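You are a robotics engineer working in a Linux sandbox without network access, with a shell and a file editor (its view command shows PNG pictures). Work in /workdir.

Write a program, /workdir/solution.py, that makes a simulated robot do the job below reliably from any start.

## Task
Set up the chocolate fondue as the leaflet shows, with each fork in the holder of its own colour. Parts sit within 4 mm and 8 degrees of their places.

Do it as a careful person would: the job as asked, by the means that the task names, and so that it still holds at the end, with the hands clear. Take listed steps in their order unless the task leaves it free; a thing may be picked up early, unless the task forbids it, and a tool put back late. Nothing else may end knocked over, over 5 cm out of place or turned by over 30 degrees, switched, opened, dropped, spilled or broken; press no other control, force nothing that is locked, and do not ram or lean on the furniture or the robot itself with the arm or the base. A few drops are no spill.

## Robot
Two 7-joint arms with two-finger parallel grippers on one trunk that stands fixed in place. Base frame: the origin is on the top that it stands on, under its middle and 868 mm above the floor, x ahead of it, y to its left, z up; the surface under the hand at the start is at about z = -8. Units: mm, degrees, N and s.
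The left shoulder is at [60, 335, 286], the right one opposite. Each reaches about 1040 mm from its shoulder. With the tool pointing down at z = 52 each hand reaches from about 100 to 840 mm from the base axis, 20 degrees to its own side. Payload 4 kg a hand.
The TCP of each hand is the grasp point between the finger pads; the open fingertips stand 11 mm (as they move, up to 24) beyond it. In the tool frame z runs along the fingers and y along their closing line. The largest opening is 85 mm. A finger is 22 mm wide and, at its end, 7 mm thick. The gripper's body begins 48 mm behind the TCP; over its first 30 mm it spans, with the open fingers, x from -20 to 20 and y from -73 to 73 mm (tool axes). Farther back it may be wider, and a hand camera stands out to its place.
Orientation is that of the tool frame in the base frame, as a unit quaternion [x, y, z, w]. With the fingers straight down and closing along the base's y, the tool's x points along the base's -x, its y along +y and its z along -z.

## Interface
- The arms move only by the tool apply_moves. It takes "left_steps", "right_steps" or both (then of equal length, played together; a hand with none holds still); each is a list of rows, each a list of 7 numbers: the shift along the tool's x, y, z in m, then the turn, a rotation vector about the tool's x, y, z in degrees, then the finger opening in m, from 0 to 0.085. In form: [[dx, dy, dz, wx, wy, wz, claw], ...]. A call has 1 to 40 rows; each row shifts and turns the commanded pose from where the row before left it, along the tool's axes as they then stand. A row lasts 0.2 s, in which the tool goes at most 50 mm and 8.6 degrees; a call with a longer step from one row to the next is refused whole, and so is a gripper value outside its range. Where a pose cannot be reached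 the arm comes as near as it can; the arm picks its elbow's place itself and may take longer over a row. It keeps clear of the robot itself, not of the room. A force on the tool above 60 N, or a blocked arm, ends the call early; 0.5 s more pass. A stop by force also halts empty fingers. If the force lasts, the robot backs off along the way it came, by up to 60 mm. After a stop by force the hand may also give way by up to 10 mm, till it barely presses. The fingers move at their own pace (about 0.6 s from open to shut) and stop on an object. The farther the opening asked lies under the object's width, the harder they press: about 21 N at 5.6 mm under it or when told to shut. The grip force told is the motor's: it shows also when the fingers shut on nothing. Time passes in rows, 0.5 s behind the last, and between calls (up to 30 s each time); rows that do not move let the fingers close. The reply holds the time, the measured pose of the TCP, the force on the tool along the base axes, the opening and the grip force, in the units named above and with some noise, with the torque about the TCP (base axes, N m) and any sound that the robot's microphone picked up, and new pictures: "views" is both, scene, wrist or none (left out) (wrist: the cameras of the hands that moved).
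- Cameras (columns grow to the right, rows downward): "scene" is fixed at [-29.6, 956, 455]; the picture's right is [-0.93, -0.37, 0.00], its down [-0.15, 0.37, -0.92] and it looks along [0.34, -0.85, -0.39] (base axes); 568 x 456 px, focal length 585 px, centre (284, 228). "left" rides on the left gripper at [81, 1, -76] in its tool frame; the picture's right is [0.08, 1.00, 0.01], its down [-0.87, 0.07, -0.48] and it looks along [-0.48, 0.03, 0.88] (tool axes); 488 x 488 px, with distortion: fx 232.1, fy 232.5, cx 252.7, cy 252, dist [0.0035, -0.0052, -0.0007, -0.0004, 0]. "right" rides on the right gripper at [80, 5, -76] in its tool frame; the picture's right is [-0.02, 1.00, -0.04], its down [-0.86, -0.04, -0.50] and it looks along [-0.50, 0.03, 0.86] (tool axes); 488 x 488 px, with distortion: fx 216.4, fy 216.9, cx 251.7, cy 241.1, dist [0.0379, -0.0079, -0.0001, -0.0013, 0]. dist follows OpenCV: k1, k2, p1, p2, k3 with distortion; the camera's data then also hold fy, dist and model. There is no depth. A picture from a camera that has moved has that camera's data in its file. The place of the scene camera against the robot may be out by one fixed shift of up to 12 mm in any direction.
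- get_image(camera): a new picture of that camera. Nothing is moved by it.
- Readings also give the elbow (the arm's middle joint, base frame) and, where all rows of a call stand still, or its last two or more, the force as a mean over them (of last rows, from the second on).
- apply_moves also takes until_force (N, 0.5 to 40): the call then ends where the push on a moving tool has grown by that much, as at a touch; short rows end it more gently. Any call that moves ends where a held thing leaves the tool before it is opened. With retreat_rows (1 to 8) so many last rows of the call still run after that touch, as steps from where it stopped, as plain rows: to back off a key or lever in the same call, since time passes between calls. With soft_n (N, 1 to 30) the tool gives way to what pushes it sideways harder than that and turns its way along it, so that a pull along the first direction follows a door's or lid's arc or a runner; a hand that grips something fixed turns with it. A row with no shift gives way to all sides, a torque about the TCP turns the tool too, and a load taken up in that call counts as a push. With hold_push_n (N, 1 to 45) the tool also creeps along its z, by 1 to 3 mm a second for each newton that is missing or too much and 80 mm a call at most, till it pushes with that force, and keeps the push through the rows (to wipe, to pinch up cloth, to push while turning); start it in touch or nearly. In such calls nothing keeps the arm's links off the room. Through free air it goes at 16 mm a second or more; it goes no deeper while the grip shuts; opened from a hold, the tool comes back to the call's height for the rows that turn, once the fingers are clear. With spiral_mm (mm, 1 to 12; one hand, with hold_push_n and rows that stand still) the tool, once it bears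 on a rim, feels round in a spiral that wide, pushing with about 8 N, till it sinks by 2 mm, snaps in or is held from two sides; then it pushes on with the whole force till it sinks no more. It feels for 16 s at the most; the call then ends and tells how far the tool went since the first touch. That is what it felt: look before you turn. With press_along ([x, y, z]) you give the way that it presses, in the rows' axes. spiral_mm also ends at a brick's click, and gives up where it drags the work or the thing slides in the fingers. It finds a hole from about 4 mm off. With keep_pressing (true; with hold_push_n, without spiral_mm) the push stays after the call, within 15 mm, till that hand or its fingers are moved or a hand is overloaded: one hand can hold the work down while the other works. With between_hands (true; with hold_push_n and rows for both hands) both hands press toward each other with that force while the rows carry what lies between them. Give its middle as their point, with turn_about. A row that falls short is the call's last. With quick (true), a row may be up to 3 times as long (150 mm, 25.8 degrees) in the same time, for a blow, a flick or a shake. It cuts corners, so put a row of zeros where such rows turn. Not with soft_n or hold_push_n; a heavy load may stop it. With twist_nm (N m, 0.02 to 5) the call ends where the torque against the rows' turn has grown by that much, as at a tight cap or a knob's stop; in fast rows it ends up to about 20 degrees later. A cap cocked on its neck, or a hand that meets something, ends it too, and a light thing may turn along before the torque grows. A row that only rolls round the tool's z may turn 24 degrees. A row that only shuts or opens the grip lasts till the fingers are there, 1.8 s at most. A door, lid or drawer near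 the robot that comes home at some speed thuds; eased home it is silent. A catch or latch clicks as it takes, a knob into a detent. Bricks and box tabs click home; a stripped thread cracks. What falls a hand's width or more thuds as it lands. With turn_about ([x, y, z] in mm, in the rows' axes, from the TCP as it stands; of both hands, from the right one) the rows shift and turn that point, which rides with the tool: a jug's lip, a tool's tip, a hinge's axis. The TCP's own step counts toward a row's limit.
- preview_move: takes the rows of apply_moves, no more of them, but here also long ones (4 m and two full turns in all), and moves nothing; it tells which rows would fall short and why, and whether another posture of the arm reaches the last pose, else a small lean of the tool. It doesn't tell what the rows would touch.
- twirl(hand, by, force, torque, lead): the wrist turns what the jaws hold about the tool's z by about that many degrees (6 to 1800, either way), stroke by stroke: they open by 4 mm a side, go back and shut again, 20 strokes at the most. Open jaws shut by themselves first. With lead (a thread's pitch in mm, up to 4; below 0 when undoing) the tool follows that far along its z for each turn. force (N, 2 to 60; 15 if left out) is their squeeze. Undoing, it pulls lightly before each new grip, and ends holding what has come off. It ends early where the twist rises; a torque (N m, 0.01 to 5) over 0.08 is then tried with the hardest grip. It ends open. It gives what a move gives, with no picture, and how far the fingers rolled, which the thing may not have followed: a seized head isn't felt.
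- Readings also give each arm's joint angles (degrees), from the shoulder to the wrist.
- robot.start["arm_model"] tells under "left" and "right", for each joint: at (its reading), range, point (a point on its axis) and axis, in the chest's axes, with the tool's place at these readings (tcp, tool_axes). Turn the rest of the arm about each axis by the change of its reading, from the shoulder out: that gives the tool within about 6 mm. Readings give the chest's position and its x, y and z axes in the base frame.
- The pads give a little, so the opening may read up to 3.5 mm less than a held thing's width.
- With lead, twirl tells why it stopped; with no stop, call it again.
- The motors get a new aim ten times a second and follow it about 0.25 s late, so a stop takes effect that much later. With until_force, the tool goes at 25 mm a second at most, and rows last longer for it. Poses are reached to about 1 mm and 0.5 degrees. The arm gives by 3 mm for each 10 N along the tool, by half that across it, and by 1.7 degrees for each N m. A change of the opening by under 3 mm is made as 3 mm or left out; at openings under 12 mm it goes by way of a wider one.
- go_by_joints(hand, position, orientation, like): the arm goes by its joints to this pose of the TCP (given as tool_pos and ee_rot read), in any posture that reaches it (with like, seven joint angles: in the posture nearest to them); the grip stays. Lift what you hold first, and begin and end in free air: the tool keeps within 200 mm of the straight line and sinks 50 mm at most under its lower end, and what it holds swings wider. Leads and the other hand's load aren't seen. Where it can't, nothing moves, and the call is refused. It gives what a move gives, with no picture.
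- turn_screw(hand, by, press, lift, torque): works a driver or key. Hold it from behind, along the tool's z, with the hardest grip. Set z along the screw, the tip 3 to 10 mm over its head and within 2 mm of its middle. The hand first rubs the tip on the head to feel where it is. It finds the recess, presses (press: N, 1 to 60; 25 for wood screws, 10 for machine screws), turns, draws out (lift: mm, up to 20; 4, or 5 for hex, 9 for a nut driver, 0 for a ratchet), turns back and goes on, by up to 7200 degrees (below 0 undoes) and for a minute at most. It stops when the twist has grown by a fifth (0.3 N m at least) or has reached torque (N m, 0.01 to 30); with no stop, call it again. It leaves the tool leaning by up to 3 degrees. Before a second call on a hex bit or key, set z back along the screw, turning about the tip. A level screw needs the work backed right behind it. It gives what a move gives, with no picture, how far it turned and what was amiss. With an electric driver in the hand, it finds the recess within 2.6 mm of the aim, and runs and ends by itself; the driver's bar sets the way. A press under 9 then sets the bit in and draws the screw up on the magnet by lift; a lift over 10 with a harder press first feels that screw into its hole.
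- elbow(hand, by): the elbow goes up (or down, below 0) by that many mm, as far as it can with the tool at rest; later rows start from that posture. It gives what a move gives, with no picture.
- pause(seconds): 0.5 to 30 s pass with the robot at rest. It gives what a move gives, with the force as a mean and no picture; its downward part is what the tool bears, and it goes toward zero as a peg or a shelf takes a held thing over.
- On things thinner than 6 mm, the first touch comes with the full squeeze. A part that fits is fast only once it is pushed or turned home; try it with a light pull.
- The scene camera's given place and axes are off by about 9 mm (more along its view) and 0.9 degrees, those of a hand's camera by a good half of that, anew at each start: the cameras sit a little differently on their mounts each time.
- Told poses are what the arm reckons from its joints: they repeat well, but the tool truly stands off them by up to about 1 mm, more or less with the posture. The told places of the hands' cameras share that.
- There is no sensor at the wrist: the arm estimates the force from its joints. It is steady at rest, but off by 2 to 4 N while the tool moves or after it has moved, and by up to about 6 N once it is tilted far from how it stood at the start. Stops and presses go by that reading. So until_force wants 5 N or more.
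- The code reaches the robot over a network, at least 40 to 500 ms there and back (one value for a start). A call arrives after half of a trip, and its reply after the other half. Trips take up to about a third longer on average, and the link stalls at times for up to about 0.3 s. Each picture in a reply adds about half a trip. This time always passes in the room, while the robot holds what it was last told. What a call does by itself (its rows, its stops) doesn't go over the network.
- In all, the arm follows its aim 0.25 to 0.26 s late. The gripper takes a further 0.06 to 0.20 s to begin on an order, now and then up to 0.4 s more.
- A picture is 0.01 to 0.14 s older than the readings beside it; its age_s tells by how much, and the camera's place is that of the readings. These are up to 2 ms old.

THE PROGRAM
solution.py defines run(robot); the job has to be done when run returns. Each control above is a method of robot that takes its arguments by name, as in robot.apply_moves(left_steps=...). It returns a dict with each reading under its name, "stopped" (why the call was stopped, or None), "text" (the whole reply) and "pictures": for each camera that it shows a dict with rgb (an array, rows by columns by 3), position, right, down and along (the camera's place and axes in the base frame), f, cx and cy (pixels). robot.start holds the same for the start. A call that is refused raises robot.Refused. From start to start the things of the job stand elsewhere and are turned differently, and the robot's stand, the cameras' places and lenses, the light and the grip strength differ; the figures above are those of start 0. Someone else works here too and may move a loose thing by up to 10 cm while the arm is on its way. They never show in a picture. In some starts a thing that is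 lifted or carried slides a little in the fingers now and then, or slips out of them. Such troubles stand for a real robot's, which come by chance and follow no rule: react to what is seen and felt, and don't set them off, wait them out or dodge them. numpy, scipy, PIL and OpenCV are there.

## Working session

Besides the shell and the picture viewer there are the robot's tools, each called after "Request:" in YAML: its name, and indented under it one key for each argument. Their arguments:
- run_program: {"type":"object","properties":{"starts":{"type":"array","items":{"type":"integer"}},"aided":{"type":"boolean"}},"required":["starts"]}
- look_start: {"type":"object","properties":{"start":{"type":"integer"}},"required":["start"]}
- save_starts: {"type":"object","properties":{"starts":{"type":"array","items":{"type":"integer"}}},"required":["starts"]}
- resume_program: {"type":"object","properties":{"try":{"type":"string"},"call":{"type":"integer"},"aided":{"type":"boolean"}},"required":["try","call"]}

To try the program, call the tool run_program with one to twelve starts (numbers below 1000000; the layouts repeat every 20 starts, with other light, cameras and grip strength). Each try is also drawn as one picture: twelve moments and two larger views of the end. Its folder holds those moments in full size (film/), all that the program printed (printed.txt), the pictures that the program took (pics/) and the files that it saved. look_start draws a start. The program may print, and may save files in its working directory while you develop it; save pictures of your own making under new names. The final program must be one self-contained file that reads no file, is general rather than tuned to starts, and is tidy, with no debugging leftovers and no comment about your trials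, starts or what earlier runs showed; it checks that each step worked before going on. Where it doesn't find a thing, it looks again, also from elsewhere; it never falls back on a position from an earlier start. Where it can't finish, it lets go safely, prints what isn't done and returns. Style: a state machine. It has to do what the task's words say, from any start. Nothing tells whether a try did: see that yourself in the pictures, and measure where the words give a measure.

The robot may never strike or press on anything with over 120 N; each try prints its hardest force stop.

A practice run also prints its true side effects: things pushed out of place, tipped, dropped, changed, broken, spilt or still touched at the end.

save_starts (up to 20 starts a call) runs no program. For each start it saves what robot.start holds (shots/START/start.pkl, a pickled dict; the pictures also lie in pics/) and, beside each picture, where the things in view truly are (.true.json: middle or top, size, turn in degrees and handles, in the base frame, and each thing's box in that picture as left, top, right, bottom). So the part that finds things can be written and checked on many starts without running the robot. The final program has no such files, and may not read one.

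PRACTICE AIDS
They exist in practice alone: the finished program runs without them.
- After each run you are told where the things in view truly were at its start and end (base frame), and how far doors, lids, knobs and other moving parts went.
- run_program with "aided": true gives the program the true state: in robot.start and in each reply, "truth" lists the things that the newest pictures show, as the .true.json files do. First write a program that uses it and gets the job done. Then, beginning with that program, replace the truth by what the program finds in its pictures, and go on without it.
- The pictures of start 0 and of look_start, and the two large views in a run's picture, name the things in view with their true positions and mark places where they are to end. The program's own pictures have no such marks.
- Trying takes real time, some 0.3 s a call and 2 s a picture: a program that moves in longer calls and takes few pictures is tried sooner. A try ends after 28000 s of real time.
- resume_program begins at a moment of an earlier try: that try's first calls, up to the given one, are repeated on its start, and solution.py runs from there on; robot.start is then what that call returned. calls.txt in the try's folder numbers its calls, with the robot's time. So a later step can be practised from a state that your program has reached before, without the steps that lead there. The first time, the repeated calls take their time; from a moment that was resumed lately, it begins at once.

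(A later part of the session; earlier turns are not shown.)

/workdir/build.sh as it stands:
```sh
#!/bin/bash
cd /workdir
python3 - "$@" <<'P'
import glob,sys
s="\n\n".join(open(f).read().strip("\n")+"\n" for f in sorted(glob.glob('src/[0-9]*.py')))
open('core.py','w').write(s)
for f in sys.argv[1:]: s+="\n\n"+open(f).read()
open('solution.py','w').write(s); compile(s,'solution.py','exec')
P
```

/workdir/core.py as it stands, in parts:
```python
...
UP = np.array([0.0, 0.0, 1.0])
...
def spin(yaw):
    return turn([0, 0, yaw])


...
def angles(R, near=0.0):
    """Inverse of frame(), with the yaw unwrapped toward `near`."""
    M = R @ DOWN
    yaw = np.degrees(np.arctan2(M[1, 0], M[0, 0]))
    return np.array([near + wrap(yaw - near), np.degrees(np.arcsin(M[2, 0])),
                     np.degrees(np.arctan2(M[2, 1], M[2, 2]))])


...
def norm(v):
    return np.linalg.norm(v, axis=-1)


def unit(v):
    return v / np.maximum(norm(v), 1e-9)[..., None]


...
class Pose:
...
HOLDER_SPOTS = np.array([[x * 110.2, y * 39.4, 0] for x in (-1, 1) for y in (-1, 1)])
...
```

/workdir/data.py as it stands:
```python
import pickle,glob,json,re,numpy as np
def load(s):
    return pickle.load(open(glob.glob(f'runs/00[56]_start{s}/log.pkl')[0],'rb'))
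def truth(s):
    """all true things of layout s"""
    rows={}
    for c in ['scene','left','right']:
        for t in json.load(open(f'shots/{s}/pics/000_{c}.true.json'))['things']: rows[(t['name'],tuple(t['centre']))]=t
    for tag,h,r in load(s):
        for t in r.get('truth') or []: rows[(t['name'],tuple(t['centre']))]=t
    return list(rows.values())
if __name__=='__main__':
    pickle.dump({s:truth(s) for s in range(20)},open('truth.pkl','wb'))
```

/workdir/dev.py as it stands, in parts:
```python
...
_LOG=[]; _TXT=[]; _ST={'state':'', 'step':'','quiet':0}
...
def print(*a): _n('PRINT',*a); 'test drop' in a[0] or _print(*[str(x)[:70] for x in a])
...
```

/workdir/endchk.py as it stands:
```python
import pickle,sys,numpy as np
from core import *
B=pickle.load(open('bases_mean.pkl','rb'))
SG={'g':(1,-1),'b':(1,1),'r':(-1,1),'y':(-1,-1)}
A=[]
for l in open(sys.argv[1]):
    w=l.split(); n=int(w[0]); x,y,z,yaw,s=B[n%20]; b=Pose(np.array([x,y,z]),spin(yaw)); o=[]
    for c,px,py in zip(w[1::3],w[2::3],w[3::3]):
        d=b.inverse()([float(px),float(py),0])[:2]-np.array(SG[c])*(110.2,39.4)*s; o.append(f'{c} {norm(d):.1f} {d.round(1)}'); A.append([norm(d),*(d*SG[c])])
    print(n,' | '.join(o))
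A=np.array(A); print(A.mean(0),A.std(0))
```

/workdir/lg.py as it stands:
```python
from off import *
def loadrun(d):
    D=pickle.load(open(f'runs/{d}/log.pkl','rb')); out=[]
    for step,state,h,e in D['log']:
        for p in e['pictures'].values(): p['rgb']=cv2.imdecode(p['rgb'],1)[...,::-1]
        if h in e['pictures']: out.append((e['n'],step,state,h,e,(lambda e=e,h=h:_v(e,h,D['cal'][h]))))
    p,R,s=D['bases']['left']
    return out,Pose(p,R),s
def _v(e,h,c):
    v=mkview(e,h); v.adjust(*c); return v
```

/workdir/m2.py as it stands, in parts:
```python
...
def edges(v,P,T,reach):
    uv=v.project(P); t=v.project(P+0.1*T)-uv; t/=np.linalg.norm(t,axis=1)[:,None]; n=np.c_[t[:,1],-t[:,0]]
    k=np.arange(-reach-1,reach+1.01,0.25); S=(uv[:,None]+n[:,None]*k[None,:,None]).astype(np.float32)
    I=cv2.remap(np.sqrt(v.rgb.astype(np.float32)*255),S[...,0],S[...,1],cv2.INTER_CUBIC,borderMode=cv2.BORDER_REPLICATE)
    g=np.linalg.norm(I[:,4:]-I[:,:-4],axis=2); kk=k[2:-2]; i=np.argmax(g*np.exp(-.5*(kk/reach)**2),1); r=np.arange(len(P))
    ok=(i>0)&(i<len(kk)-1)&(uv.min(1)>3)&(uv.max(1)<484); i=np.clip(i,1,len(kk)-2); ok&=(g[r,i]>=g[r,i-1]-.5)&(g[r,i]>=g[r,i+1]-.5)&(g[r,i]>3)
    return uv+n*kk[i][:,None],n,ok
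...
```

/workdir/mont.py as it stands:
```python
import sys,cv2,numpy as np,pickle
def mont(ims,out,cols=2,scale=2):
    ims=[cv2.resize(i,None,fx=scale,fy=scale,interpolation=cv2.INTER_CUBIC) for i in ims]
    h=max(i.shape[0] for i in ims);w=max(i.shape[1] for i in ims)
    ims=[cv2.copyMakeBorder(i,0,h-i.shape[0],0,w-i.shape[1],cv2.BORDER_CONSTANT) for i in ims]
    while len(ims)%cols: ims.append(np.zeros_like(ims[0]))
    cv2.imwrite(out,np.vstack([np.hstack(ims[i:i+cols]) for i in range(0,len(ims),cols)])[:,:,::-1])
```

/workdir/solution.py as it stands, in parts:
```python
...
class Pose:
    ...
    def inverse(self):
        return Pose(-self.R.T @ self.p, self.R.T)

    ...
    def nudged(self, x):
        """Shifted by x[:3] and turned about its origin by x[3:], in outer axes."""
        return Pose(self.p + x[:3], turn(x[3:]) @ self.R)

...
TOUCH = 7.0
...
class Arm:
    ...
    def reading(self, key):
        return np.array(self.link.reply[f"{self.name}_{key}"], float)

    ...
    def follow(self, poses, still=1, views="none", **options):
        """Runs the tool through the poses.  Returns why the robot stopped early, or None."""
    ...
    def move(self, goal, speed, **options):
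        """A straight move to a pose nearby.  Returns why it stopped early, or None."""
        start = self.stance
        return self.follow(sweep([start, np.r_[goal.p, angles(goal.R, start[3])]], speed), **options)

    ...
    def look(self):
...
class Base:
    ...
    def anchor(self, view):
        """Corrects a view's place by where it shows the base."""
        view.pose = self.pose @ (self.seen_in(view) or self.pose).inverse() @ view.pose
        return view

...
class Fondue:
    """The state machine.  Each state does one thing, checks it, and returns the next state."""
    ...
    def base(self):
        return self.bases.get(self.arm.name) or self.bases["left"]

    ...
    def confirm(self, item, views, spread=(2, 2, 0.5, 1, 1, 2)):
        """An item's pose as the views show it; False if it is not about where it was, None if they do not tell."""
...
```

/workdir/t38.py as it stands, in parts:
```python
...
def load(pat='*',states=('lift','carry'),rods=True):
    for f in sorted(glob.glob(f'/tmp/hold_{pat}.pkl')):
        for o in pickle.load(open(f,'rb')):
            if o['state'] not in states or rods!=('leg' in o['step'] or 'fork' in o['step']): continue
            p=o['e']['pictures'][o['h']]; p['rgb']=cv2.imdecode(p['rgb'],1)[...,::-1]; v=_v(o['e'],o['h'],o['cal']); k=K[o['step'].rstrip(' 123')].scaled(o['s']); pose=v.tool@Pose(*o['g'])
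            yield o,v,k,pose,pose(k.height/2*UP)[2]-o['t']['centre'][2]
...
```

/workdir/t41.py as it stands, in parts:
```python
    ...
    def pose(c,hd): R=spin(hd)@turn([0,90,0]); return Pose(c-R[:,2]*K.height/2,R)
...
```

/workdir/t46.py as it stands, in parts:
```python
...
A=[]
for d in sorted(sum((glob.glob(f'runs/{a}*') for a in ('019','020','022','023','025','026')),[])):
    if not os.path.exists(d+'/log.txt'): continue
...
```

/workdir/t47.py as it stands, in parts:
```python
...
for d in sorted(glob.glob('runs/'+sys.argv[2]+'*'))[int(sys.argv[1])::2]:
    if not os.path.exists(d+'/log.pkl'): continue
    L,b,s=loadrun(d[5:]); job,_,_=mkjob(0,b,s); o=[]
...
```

```bash
cd /workdir && cat t45.py; sed -n 575,600p runs/026_start121/log.txt | cut -c1-220; cat dev.py
```

```text
"""paint share of logged fallen fits, good against bad"""
from lg import *
import re,glob,collections,os
K={'burner cup':CUP,'fuel tub':TUB,'flame ring':FLAME,'leg':LEG,'pot ring':RING,'pot':POT,**{k.name:k for k in FORKS.values()}}
R=collections.defaultdict(list)
for f in sorted(glob.glob('runs/*/log.txt')):
    if int(f[5:8])<18 or not os.path.exists(f[:-3]+'pkl'): continue
    true={}; ins=False; cases=[]
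    for l in open(f):
        if 'INSPECT ' in l: ins=True; true={}; ns=[]
        m=re.match(r'\s+#(\d+) .*PIC',l)
        if m and ins: ns.append(int(m[1]))
        m=re.match(r'\s+TRUE (.*?) \[(.*?)\]',l)
        if m: true.setdefault(m[1],[]).append(np.array(eval(m[2])))
        m=re.match(r'\s+fallen (.*?) ([0-9.]+) lead (\S+) @\[(.*?)\] lean \S+ \[(.*?)\]',l)
        if m and ins:
            k=m[1].split()[-1] if 'ring' not in m[1] else m[1]; key={'tub':'tub','cup':'cup','fork':m[1].split()[0]+' dip','leg':'leg'}.get(k,k)
            T=[p for n,ps in true.items() if key in n for p in ps]; mid,ax=(np.array([float(x) for x in m[i].split()]) for i in (4,5))
            if float(m[2])>.5 and (T or k=='leg'): cases.append((k,K[m[1]],float(m[2]),min([norm(p-mid) for p in T],default=99),mid,unit(ax),ns))
        if 'INSPECTED' in l: ins=False
    if not cases: continue
    try: L,b,s=loadrun(f[5:-8])
    except Exception as e: continue
    for k,kind,sup,err,mid,ax,ns in cases:
        V=[x[5]() for x in L if x[0] in ns]; kind=kind.scaled(s); pose=Pose(mid-kind.height/2*ax,pointing(ax)); name,z,r=kind.coat
        P=pose(np.concatenate([polar(r*(.6 if kind.grip.lying else 1),around(8),h) for h in np.linspace(*z,4)]))
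        seen=[v.sample(v.clear,P)>.99 for v in V]
        a=paint_at(V,name,P).mean(); sm=np.mean([ (v.sample(paint(v,name)*smoothness(v),P)*q).sum()/max(q.sum(),1) for v,q in zip(V,seen)])
        R[k].append((err<7,sup,a,sm))
    del L
pickle.dump(dict(R),open('t45.pkl','wb'))
for k,v in R.items():
    v=np.array(v); g=v[:,0]>0
    print(k,'good',g.sum(),' '.join(f'{a:.0f}/{b:.0f}' for a,b in sorted(100*v[g,1:3],key=sum)[:12]))
    print('   bad',(~g).sum(),' '.join(f'{a:.0f}/{b:.0f}' for a,b in sorted(100*v[~g,1:3],key=sum)[::-1][:60:2]))
== yellow fork seat t=709.3
  #313 r ap 2 until p [220.9 166.0 234.3] a [-197.2 -15.2 0.1] F [1.2 -1.6 2.6] gap 11.6 j [72 34 -15 76 24 76 -109]  
  #314 r ap 40 until p [220.7 165.8 155.8] a [-197.2 -15.2 0.1] F [-0.1 0.2 2.6] gap 11.6 j [72 39 -15 83 27 65 -114]  
  #315 r ap 16 until p [220.7 166.0 135.2] a [-197.1 -15.3 0.3] F [0.0 -1.4 3.5] gap 11.6 j [72 41 -14 84 28 62 -115] STOP stopped in row 14 (right hand): the force on the tool changed by as much as was asked; the 
  #316 r ap 6 until p [220.5 165.8 135.2] a [-197.1 -15.3 0.3] F [0.6 -1.2 3.0] gap 11.6 j [72 41 -14 84 28 62 -115] STOP stopped in row 4 (right hand): the force on the tool changed by as much as was asked; the  
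  #317 r ap 1 p [220.5 165.9 135.3] a [-197.4 -15.5 -0.3] F [0.8 -0.1 1.4] gap 11.6 j [73 40 -14 85 28 62 -116]  PIC
     TRUE yellow dipping fork [224.0, 165.0, 95.0] z [20.0, 170.0] tilt 0 yaw 131.0
   hold sup 0.85 n 33  d [-0.0 -0.1 -0.1] rot [0.0 -0.0 0.0] -> [224.3 165.4 19.3] lean 0.4 yaw -144.9
  part rel target [-1.1 0.0 0.1] lean 0.4 yaw -0.1
== yellow fork centre t=724.4
  #318 r ap 3 until p [219.5 162.5 136.4] a [-197.6 -14.9 -1.4] F [1.3 2.4 2.4] gap 11.6 j [72 39 -14 87 28 60 -116]  
== yellow fork release t=725.7
  #319 r ap 2 p [218.8 161.1 136.1] a [-197.6 -14.9 -1.4] F [2.6 0.2 2.2] gap 24.4 j [72 39 -14 87 28 59 -116]  
  #320 r ap 14 until p [219.6 161.8 260.6] a [-197.6 -14.9 -1.4] F [0.5 0.0 1.8] gap 24.4 j [72 32 -16 76 24 77 -109]  
== yellow fork verify t=732.7
  #321 r ap 2 p [219.6 161.8 260.5] a [-197.6 -14.9 -1.4] F [0.5 -0.1 1.8] gap 70.8 j [72 32 -16 76 24 77 -109]  
  #322 r ap 1 p [219.6 161.8 260.5] a [-197.6 -14.9 -1.4] F [0.4 0.0 1.8] gap 70.8 j [72 32 -16 76 24 77 -109]  PIC
     TRUE yellow dipping fork [222.0, 162.0, 95.0] z [19.0, 170.0] tilt 3 yaw 130.0
   base seen ('[-0.08 -0.23 0.08]', 0.01)
   confirm yellow fork v1 sup 0.80 n 88 d [1.1 0.5 0.1] -> [224.6 165.3 19.4] lean 3.3 yaw -144.8 mid [222.3 161.6 94.8]
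== yellow fork choose t=735.1
  plan green fork right [0 -0 -0] held [0 0 0] open 36 cost 11.0 place [243.4 -51.2 19.3] lean 0.0 yaw -159.7
== green fork approach t=735.1
  #324 r ap 34 p [237.5 -138.2 208.0] a [-0.1 -0.2 -0.3] F [-2.1 -0.3 0.8] gap 70.8 j [-24 20 -88 124 24 58 103]  
  #325 r ap 1 p [237.5 -138.0 208.0] a [-0.1 -0.2 -0.3] F [-2.0 -0.3 0.9] gap 70.8 j [-24 20 -88 124 24 58 103]  PIC
     TRUE green dipping fork [237.0, -138.0, 77.0] z [2.0, 152.0] tilt 0 yaw -85.0
# ======================= DEV TAIL =======================
import pickle as _pk, time as _tm, traceback as _tb
_LOG=[]; _TXT=[]; _ST={'state':'', 'step':'','quiet':0}
def _f(v,d=1): return '['+' '.join(f'{x:.{d}f}' for x in np.ravel(v))+']'
def _n(*a): _TXT.append(' '.join(str(x) for x in a))
def _ps(p): return f'{_f(p.p)} lean {p.lean:.1f} yaw {p.yaw:.1f}'
_NM=lambda st:{'burner cup':'cup','fuel tub':'fuel','pot':'chocolate pot'}.get(st,st.replace('fork','dip').rstrip(' 123'))
_print=print
def print(*a): _n('PRINT',*a); 'test drop' in a[0] or _print(*[str(x)[:70] for x in a])
_ask=Link.ask
def _logged(self,control,**a):
    r=_ask(self,control,**a); h=a.get('hand') or ('left' if 'left_steps' in a else 'right'); _ST['n']=_ST.get('n',0)+1
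    if control=='preview_move':
        if 'fall short' in r['text']: _n('  preview',r['text'][:170])
        return r
    e={k:v for k,v in r.items() if k!='pictures'}; e['pictures']={}; e['n']=_ST['n']
    for c,p in (r.get('pictures') or {}).items():
        if c==h or c=='scene': e['pictures'][c]=dict(p)
    job=_ST['job']; e['in_hand']=job.in_hand and (job.in_hand.p,job.in_hand.R)
    _LOG.append((_ST['step'],_ST['state'],h,e))
    if _ST['state'] not in('find_base','measure_base','survey','search') or r['stopped'] or 'out of reach' in r['text']:
        R=Rotation.from_quat(r[h+'_ee_rot']).as_matrix()
        _n(f"  #{_ST['n']} {h[0]} {control[:2]} {len(a.get(h+'_steps',[]))}",*[k[:5] for k in a if k not in(h+'_steps','views','hand','position','like','orientation')],'p',_f(r[h+'_tool_pos']),'a',_f(angles(R,-150)),'F',_f(r[h+'_contact_force']),'gap',r[h+'_finger_gap'],'j',_f(r[h+'_joint angles'],0),'STOP '+str(r['stopped'])[:90] if r['stopped'] else '', 'PIC' if e['pictures'] else '')
        known=('t:','left_','right_','chest','left joints','right joints','head pan')
        for l in r['text'].split('\n'):
            if l.strip() and not l.startswith(known) and l.strip()!=str(r['stopped']): _n('     TEXT',l[:200])
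        nm=_NM(_ST['step'])
        if e['pictures']:
            for t in r.get('truth') or []:
                if nm and nm in t['name'] and 'centre' in t and (nm!='leg' or norm(np.array(t['centre'][:2])-r[h+'_tool_pos'][:2])<35): _n('     TRUE',t['name'],t['centre'],'z',t.get('foot_top_z'),'tilt',t.get('tilt'),'yaw',t.get('yaw'))
    return r
Link.ask=_logged
def _wrap(name):
    f=getattr(Fondue,name)
    def g(self,*a,**k):
        _ST['state']=name; _ST['step']=getattr(getattr(self,'step',None),'name',''); _n('==',_ST['step'],name,f"t={self.link.reply['t']}")
        out=f(self,*a,**k)
        if name=='measure_base':
            b=self.bases.get(self.arm.name); b and _n('  base',_ps(b.pose),round(b.size,4),_f(self.arm.mounting,2))
        if name in('survey',):
            for i in self.loose: _n('  loose',i.kind.name,_ps(i.pose))
        if name=='choose' and out==self.approach: P=self.plan; _n('  plan' if self.direct else '  plan REST',self.step.name,P.arm.name,_f(angles((P.item.pose@P.held).R,-150),0),'held',_f(angles(P.held.R),0),'open',round(P.opening),'cost',round(P.cost,1),'place',_ps(P.place))
        if name in('seat',) and self.in_hand: _n('  part rel target',_ps(self.target.inverse()@self.arm.tool@self.in_hand))
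        return out
    g.__name__=name; setattr(Fondue,name,g)
for _name in 'shove find_base measure_base survey search choose approach grasp lift carry seat centre rest release verify recover audit finish'.split():
    if hasattr(Fondue,_name): _wrap(_name)
_fit=fit
def fit(kind,pose,views,*a,**k):
    r=_fit(kind,pose,views,*a,**k)
    if 0: _n(f'   fit {kind.name} v{len(views)} sup {r.support:.2f} n {r.count} ok {int(convincing(kind,r,views))} d',_f(r.pose.p-pose.p),'rot',_f(rotvec(r.pose.R@pose.R.T)),'->',_ps(r.pose))
    return r
_conf=Fondue.confirm
def _c(self,item,views,*a):
    r=_conf(self,item,views,*a); f=_fit(item.kind,r or item.pose,views,(1,1,.5,.3,.3,.5),others=[t for t in self.things() if t is not item])
    if r is False or a or _ST['state'] not in('verify',): _n(f'   confirm {item.kind.name} v{len(views)} sup {f.support:.2f} n {f.count}',r and ('d '+_f(r.p-item.pose.p)+' -> '+_ps(r)+' mid '+_f(r(item.kind.height/2*UP)))); return r
Fondue.confirm=_c
_hold=Fondue.check_hold
def _h(self,view,*x):
    a,g=self.in_hand,self.grasped; _hold(self,view,*x); f=_fit(self.step.kind,view.tool@self.in_hand,[view],(.1,)*6,(1.2,))
    _n(f'   hold sup {f.support:.2f} n {f.count}','SLID' if g is not self.grasped else '','d',_f(self.in_hand.p-g.p),'rot',_f(rotvec(self.in_hand.R@g.R.T)),'->',_ps(view.tool@self.in_hand))
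Fondue.check_hold=_h
_insp=Fondue.inspect
def _i(self,item):
    st=_ST['state']; _ST['state']='inspect'; _n('   INSPECT',item.kind.name,'mid',_f(item.middle),'lean',round(item.pose.lean)); n=len(self.loose); _insp(self,item); _ST['state']=st
    _n('   INSPECTED',len(self.loose)==n and (_f(self.loose[-1].middle),round(float(self.loose[-1].pose.lean),1),'VAGUE'*int(self.loose[-1].vague),_f(self.loose[-1].pose.axis,2)))
Fondue.inspect=_i
_ff=Fondue.find_fallen
def _g(self,kind,*a):
    r=_ff(self,kind,*a); _n('   fallen',kind.name,f'{r.support:.2f} lead {r.lead:.3f} @{_f(r.pose(kind.height/2*UP),1)} lean {r.pose.lean:.1f} {_f(r.pose.axis,2)}'); return r
Fondue.find_fallen=_g
_fs=Fondue.find_standing
def _k(self,kind,*a):
    r=_fs(self,kind,*a); r and _n('   standing',kind.name,f'{r.support:.2f}',_ps(r.pose)); return r
Fondue.find_standing=_k
_seen=Base.seen_in
def _s(self,view,*a,**k):
    r=_seen(self,view,*a,**k); _n('   base seen',None if r is None else (_f(r.p-self.pose.p,2),round(float(r.yaw-self.pose.yaw),2))); return r
Base.seen_in=_s
def run(robot):
    job=_ST['job']=Fondue(robot); job.MOST_SETBACKS=_ST.get('most',10)
    try: job.run()
    except Exception: _n(_tb.format_exc()); _print(_tb.format_exc()[-600:])
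    finally:
        open('log.txt','w').write('\n'.join(_TXT)+'\n')
        for *_,e in _LOG:
            for p in e['pictures'].values(): p['rgb']=cv2.imencode('.jpg',np.ascontiguousarray(np.uint8(p['rgb'])[...,::-1]),[cv2.IMWRITE_JPEG_QUALITY,98,cv2.IMWRITE_JPEG_SAMPLING_FACTOR,cv2.IMWRITE_JPEG_SAMPLING_FACTOR_444])[1]
        _pk.dump(dict(log=_LOG,cal={h:(a.mounting,a.white) for h,a in job.arms.items()},bases={h:(b.pose.p,b.pose.R,b.size) for h,b in job.bases.items()}),open('log.pkl','wb'))
```

```bash
cd /workdir && cat > t48.py <<'P'
"""fork release pose against outcome"""
from off import *
import glob,re,os
B=pickle.load(open('bases_mean.pkl','rb')); A=[]
for d in sorted(sum((glob.glob(f'runs/{a}*') for a in ('022','023','025','026')),[])):
    if not os.path.exists(d+'/log.pkl'): continue
    D=pickle.load(open(d+'/log.pkl','rb')); x,y,z,yaw,s=B[int(d.split('start')[1])%20]; bt=Pose(np.array([x,y,z]),spin(yaw)); cur=None; last={}
    for step,state,h,e in D['log']:
        if 'fork' not in step and step: continue
        tool=Pose(np.array(e[h+'_tool_pos']),Rotation.from_quat(e[h+'_ee_rot']).as_matrix())
        if state=='centre':
            p,R,s=D['bases'][h]; b=Pose(p,R); ih=Pose(*e['in_hand']); part=tool@ih
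            k=np.argmin(norm(b(HOLDER_SPOTS*s)-part.p)); H=b(HOLDER_SPOTS[k]*s); Ht=bt(HOLDER_SPOTS[k]*s)
            side=tool.R[:,1]*np.sign(tool.R[:,1]@(part(110*UP)-H-110*UP)); side=unit(side*(1,1,0)); ac=np.cross(UP,side)
            cur=dict(d=d,step=step,ih=ih,H=H,Ht=Ht,M=np.array([side,ac]),F=np.array(e[h+'_contact_force']),T=[],again=step in last,stop=bool(e['stopped']))
            cur['g0']=cur['M']@(part(110*UP)-H); cur['f0']=cur['M']@(part.p-H); cur['z']=part.p[2]-H[2]; cur['tilt']=angles(tool.R)[1]; A.append(cur); last[step]=cur
        elif state=='release' and cur and 'g1' not in cur:
            part=tool@cur['ih']; cur['g1']=cur['M']@(part(110*UP)-cur['H']); cur['t']=e['t']
        elif state=='grasp' and step in last: last[step]['done']=1
        if e['pictures']:
            for t in e.get('truth') or []:
                c=last.get(t['name'].replace('dipping ',''))
                if c and 'g1' in c and 'done' not in c: c['T'].append([e['t']-c['t'],*(c['M']@(np.array(t['centre'])-c['Ht'])),t['tilt']])
A=[{k:v for k,v in a.items() if k!='ih'} for a in A if a['T']]
pickle.dump(A,open('t48.pkl','wb')); print(len(A))
P
python3 t48.py; cat > t48b.py <<'P'
import pickle,numpy as np
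A=pickle.load(open('t48.pkl','rb'))
A=[a for a in A if np.hypot(*a['T'][0][1:3])<8]
off=np.array([np.hypot(*a['T'][-1][1:3]) for a in A]); along=np.array([a['T'][-1][1] for a in A]); tilt=np.array([a['T'][-1][3] for a in A])
def tab(name,x,edges):
    x=np.array(x); print(name)
    for a,b in zip(edges,edges[1:]):
        m=(x>=a)&(x<b)&(off<8)
        if m.any(): print(f"   {a:g}: n{m.sum()} off {off[m].mean():.2f}±{off[m].std():.2f} along {along[m].mean():.1f} tilt {tilt[m].mean():.2f} >3.9: {(off[m]>3.9).sum()}")
tab('g0',[a['g0'][0] for a in A],[0,2,2.5,3,3.5,4,4.5,5,8])
tab('g1',[a['g1'][0] for a in A],[0,2.5,3,3.5,4,4.5,5,6,9])
tab('f0',[a['f0'][0] for a in A],[-3,0,.5,1,1.5,2,2.5,3,6])
tab('f0 across',[abs(a['f0'][1]) for a in A],[0,.3,.6,1,1.5,3])
tab('z',[a['z'] for a in A],[-5,-1,0,.5,1,1.5,2,5])
tab('again',[a['again'] for a in A],[0,1,2])
print(np.bincount(tilt.astype(int)))
dr=[(a['T'][-1][0],np.hypot(*a['T'][-1][1:3])-np.hypot(*a['T'][0][1:3]),a['T'][-1][3]-a['T'][0][3]) for a in A if a['T'][-1][0]>100]
dr=np.array(dr); dr=dr[abs(dr[:,1])<4]; print('drift',len(dr),dr.mean(0),dr.std(0))
P
python3 t48b.py
```

```text
251
g0
   2: n2 off 3.89±1.47 along 1.9 tilt 3.50 >3.9: 1
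   2.5: n10 off 3.27±0.39 along 3.0 tilt 2.70 >3.9: 1
   3: n86 off 3.54±0.79 along 3.1 tilt 3.07 >3.9: 22
   3.5: n129 off 3.42±0.63 along 2.9 tilt 2.73 >3.9: 26
   4: n21 off 3.29±0.45 along 3.0 tilt 2.52 >3.9: 4
   4.5: n1 off 5.35±0.00 along -0.5 tilt 5.00 >3.9: 1
   5: n2 off 3.41±0.19 along 3.0 tilt 2.50 >3.9: 0
g1
   0: n1 off 5.36±0.00 along 1.3 tilt 5.00 >3.9: 1
   3: n12 off 3.23±1.13 along 1.4 tilt 2.75 >3.9: 3
   3.5: n48 off 3.27±0.66 along 2.6 tilt 2.62 >3.9: 6
   4: n94 off 3.43±0.63 along 3.0 tilt 2.81 >3.9: 21
   4.5: n80 off 3.62±0.63 along 3.3 tilt 3.01 >3.9: 22
   5: n16 off 3.41±0.64 along 3.3 tilt 2.75 >3.9: 2
f0
   -3: n3 off 4.01±1.04 along 2.7 tilt 4.00 >3.9: 1
   0: n56 off 3.49±0.66 along 3.1 tilt 2.98 >3.9: 10
   0.5: n131 off 3.41±0.68 along 3.0 tilt 2.84 >3.9: 28
   1: n48 off 3.51±0.70 along 2.6 tilt 2.67 >3.9: 13
   1.5: n10 off 3.57±0.77 along 2.5 tilt 2.70 >3.9: 3
   2: n3 off 3.30±0.23 along 3.0 tilt 2.33 >3.9: 0
f0 across
   0: n112 off 3.39±0.67 along 2.9 tilt 2.72 >3.9: 20
   0.3: n73 off 3.48±0.67 along 2.9 tilt 2.88 >3.9: 18
   0.6: n49 off 3.48±0.68 along 3.1 tilt 2.94 >3.9: 11
   1: n16 off 3.75±0.84 along 2.8 tilt 3.19 >3.9: 6
   1.5: n1 off 3.61±0.00 along 3.2 tilt 3.00 >3.9: 0
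z
   -5: n1 off 5.36±0.00 along 1.3 tilt 5.00 >3.9: 1
   -1: n30 off 3.09±0.53 along 2.9 tilt 2.37 >3.9: 1
   0: n71 off 3.41±0.61 along 3.1 tilt 2.76 >3.9: 15
   0.5: n79 off 3.52±0.59 along 3.3 tilt 2.82 >3.9: 15
   1: n32 off 3.61±0.72 along 2.8 tilt 3.22 >3.9: 11
   1.5: n4 off 2.90±0.46 along 2.7 tilt 2.50 >3.9: 0
   2: n1 off 2.98±0.00 along 3.0 tilt 2.00 >3.9: 0
again
   0: n142 off 3.50±0.75 along 2.8 tilt 2.96 >3.9: 36
   1: n109 off 3.41±0.60 along 3.1 tilt 2.68 >3.9: 19
[  0   3 102 101  24  19   2]
drift 123 [2.43062602e+02 3.25389356e-02 4.06504065e-02] [167.93999916   0.22062311   0.23507044]
```

```bash
cd /workdir && cp solution.py final_027.py && cat > exp7.py <<'P'
# ---- fork release techniques
_rng=np.random.default_rng(); _ST['most']=30; _TR=[]
# stages: (foot, grip at z=110, dz); direction
_TECH={'cur':([(2,4.3,1)],1),
 'press':([(2,4.3,1),(2,4.3,-1.2)],1),
 'press3.6':([(2,3.6,1),(2,3.6,-1.2)],1),
 'foot2.5_1.5_4':([(2.5,1,1),(2.5,1,-1.2),(1.5,4,-1.2)],1),
 'foot2.5_1.2_3.2':([(2.5,1,1),(2.5,1,-1.2),(1.2,3.2,-1.2)],1),
 'free1_3.2':([(1,3.2,1),(1,3.2,-1.2)],1),
 'hard3_4':([(3.2,4,1),(3.2,4,-1.2)],1),
 'xpress':([(2,4.0,1),(2,4.0,-1.2)],0),
 'xfoot':([(2.5,1,1),(2.5,1,-1.2),(1.3,3.5,-1.2)],0),
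 'upright':([(0,0,1),(0,0,-1.2)],1)}
_ls=leaflet_steps
def leaflet_steps(base): return _ls(base)
def _centre(self):
    arm=self.arm; part=arm.tool@self.in_hand; name=_rng.choice(list(_TECH)); stages,ax=_TECH[name]
    side=unit(arm.tool.R[:,ax]*(1,1,0))*_rng.choice([-1,1]); _ST['state']='centre'; P=[]
    for a,g,dz in stages:
        goal=Pose(np.r_[self.target.p[:2],part.p[2]+dz],spin(part.yaw)).nudged(np.r_[a*side,np.degrees((g-a)/110)*np.cross(UP,side)])
        st=arm.move(goal@self.in_hand.inverse(),3,until_force=2*TOUCH); q=arm.tool@self.in_hand; P.append((q.p-self.target.p,q(110*UP)-self.target.p,arm.reading('contact_force'),bool(st)))
    _TR.append(dict(name=name,side=side,P=P,step=self.step.name,spot=self.step.spot,z0=part.p[2]-self.target.p[2],first=not self.step.rests)); self.step.rests+=1
    return self.release
def _verify(self):
    self.arm.opening=70; _ST['state']='verify'
    self.arm.follow([],still=5); v=[self.base.anchor(self.arm.look())]; s=self.step
    t=[t for t in self.link.reply['truth'] if t['name']==s.name.replace('fork','dipping fork')]
    p=self.confirm(s.placed,v,(2,2,2,2,2,3)); _TR[-1].update(true=t and (t[0]['centre'],t[0]['tilt'],t[0]['yaw']),seen=p and (p(s.kind.height/2*UP)-self.base.pose(s.spot),p.lean))
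    _pk.dump(_TR,open('trials.pkl','wb')); s.tries=0; _LOG.clear()
    if s.rests<9 or not p:
        item,s.placed=s.placed,None; item.pose=p or item.pose; self.loose.append(item)
    return self.finish if all(s.placed for s in self.steps) else self.choose
_ch=Fondue.choose
def _choose(self):
    if len(self.steps)>4:
        self.steps=self.steps[-4:]; self.glass+=[i for i in self.loose if 'fork' not in i.kind.name]; self.loose=[i for i in self.loose if 'fork' in i.kind.name]
    return _ch(self)
Fondue.centre,Fondue.verify,Fondue.choose=_centre,_verify,_choose
P
./build.sh dev.py exp7.py
```

```text
(no output)
```

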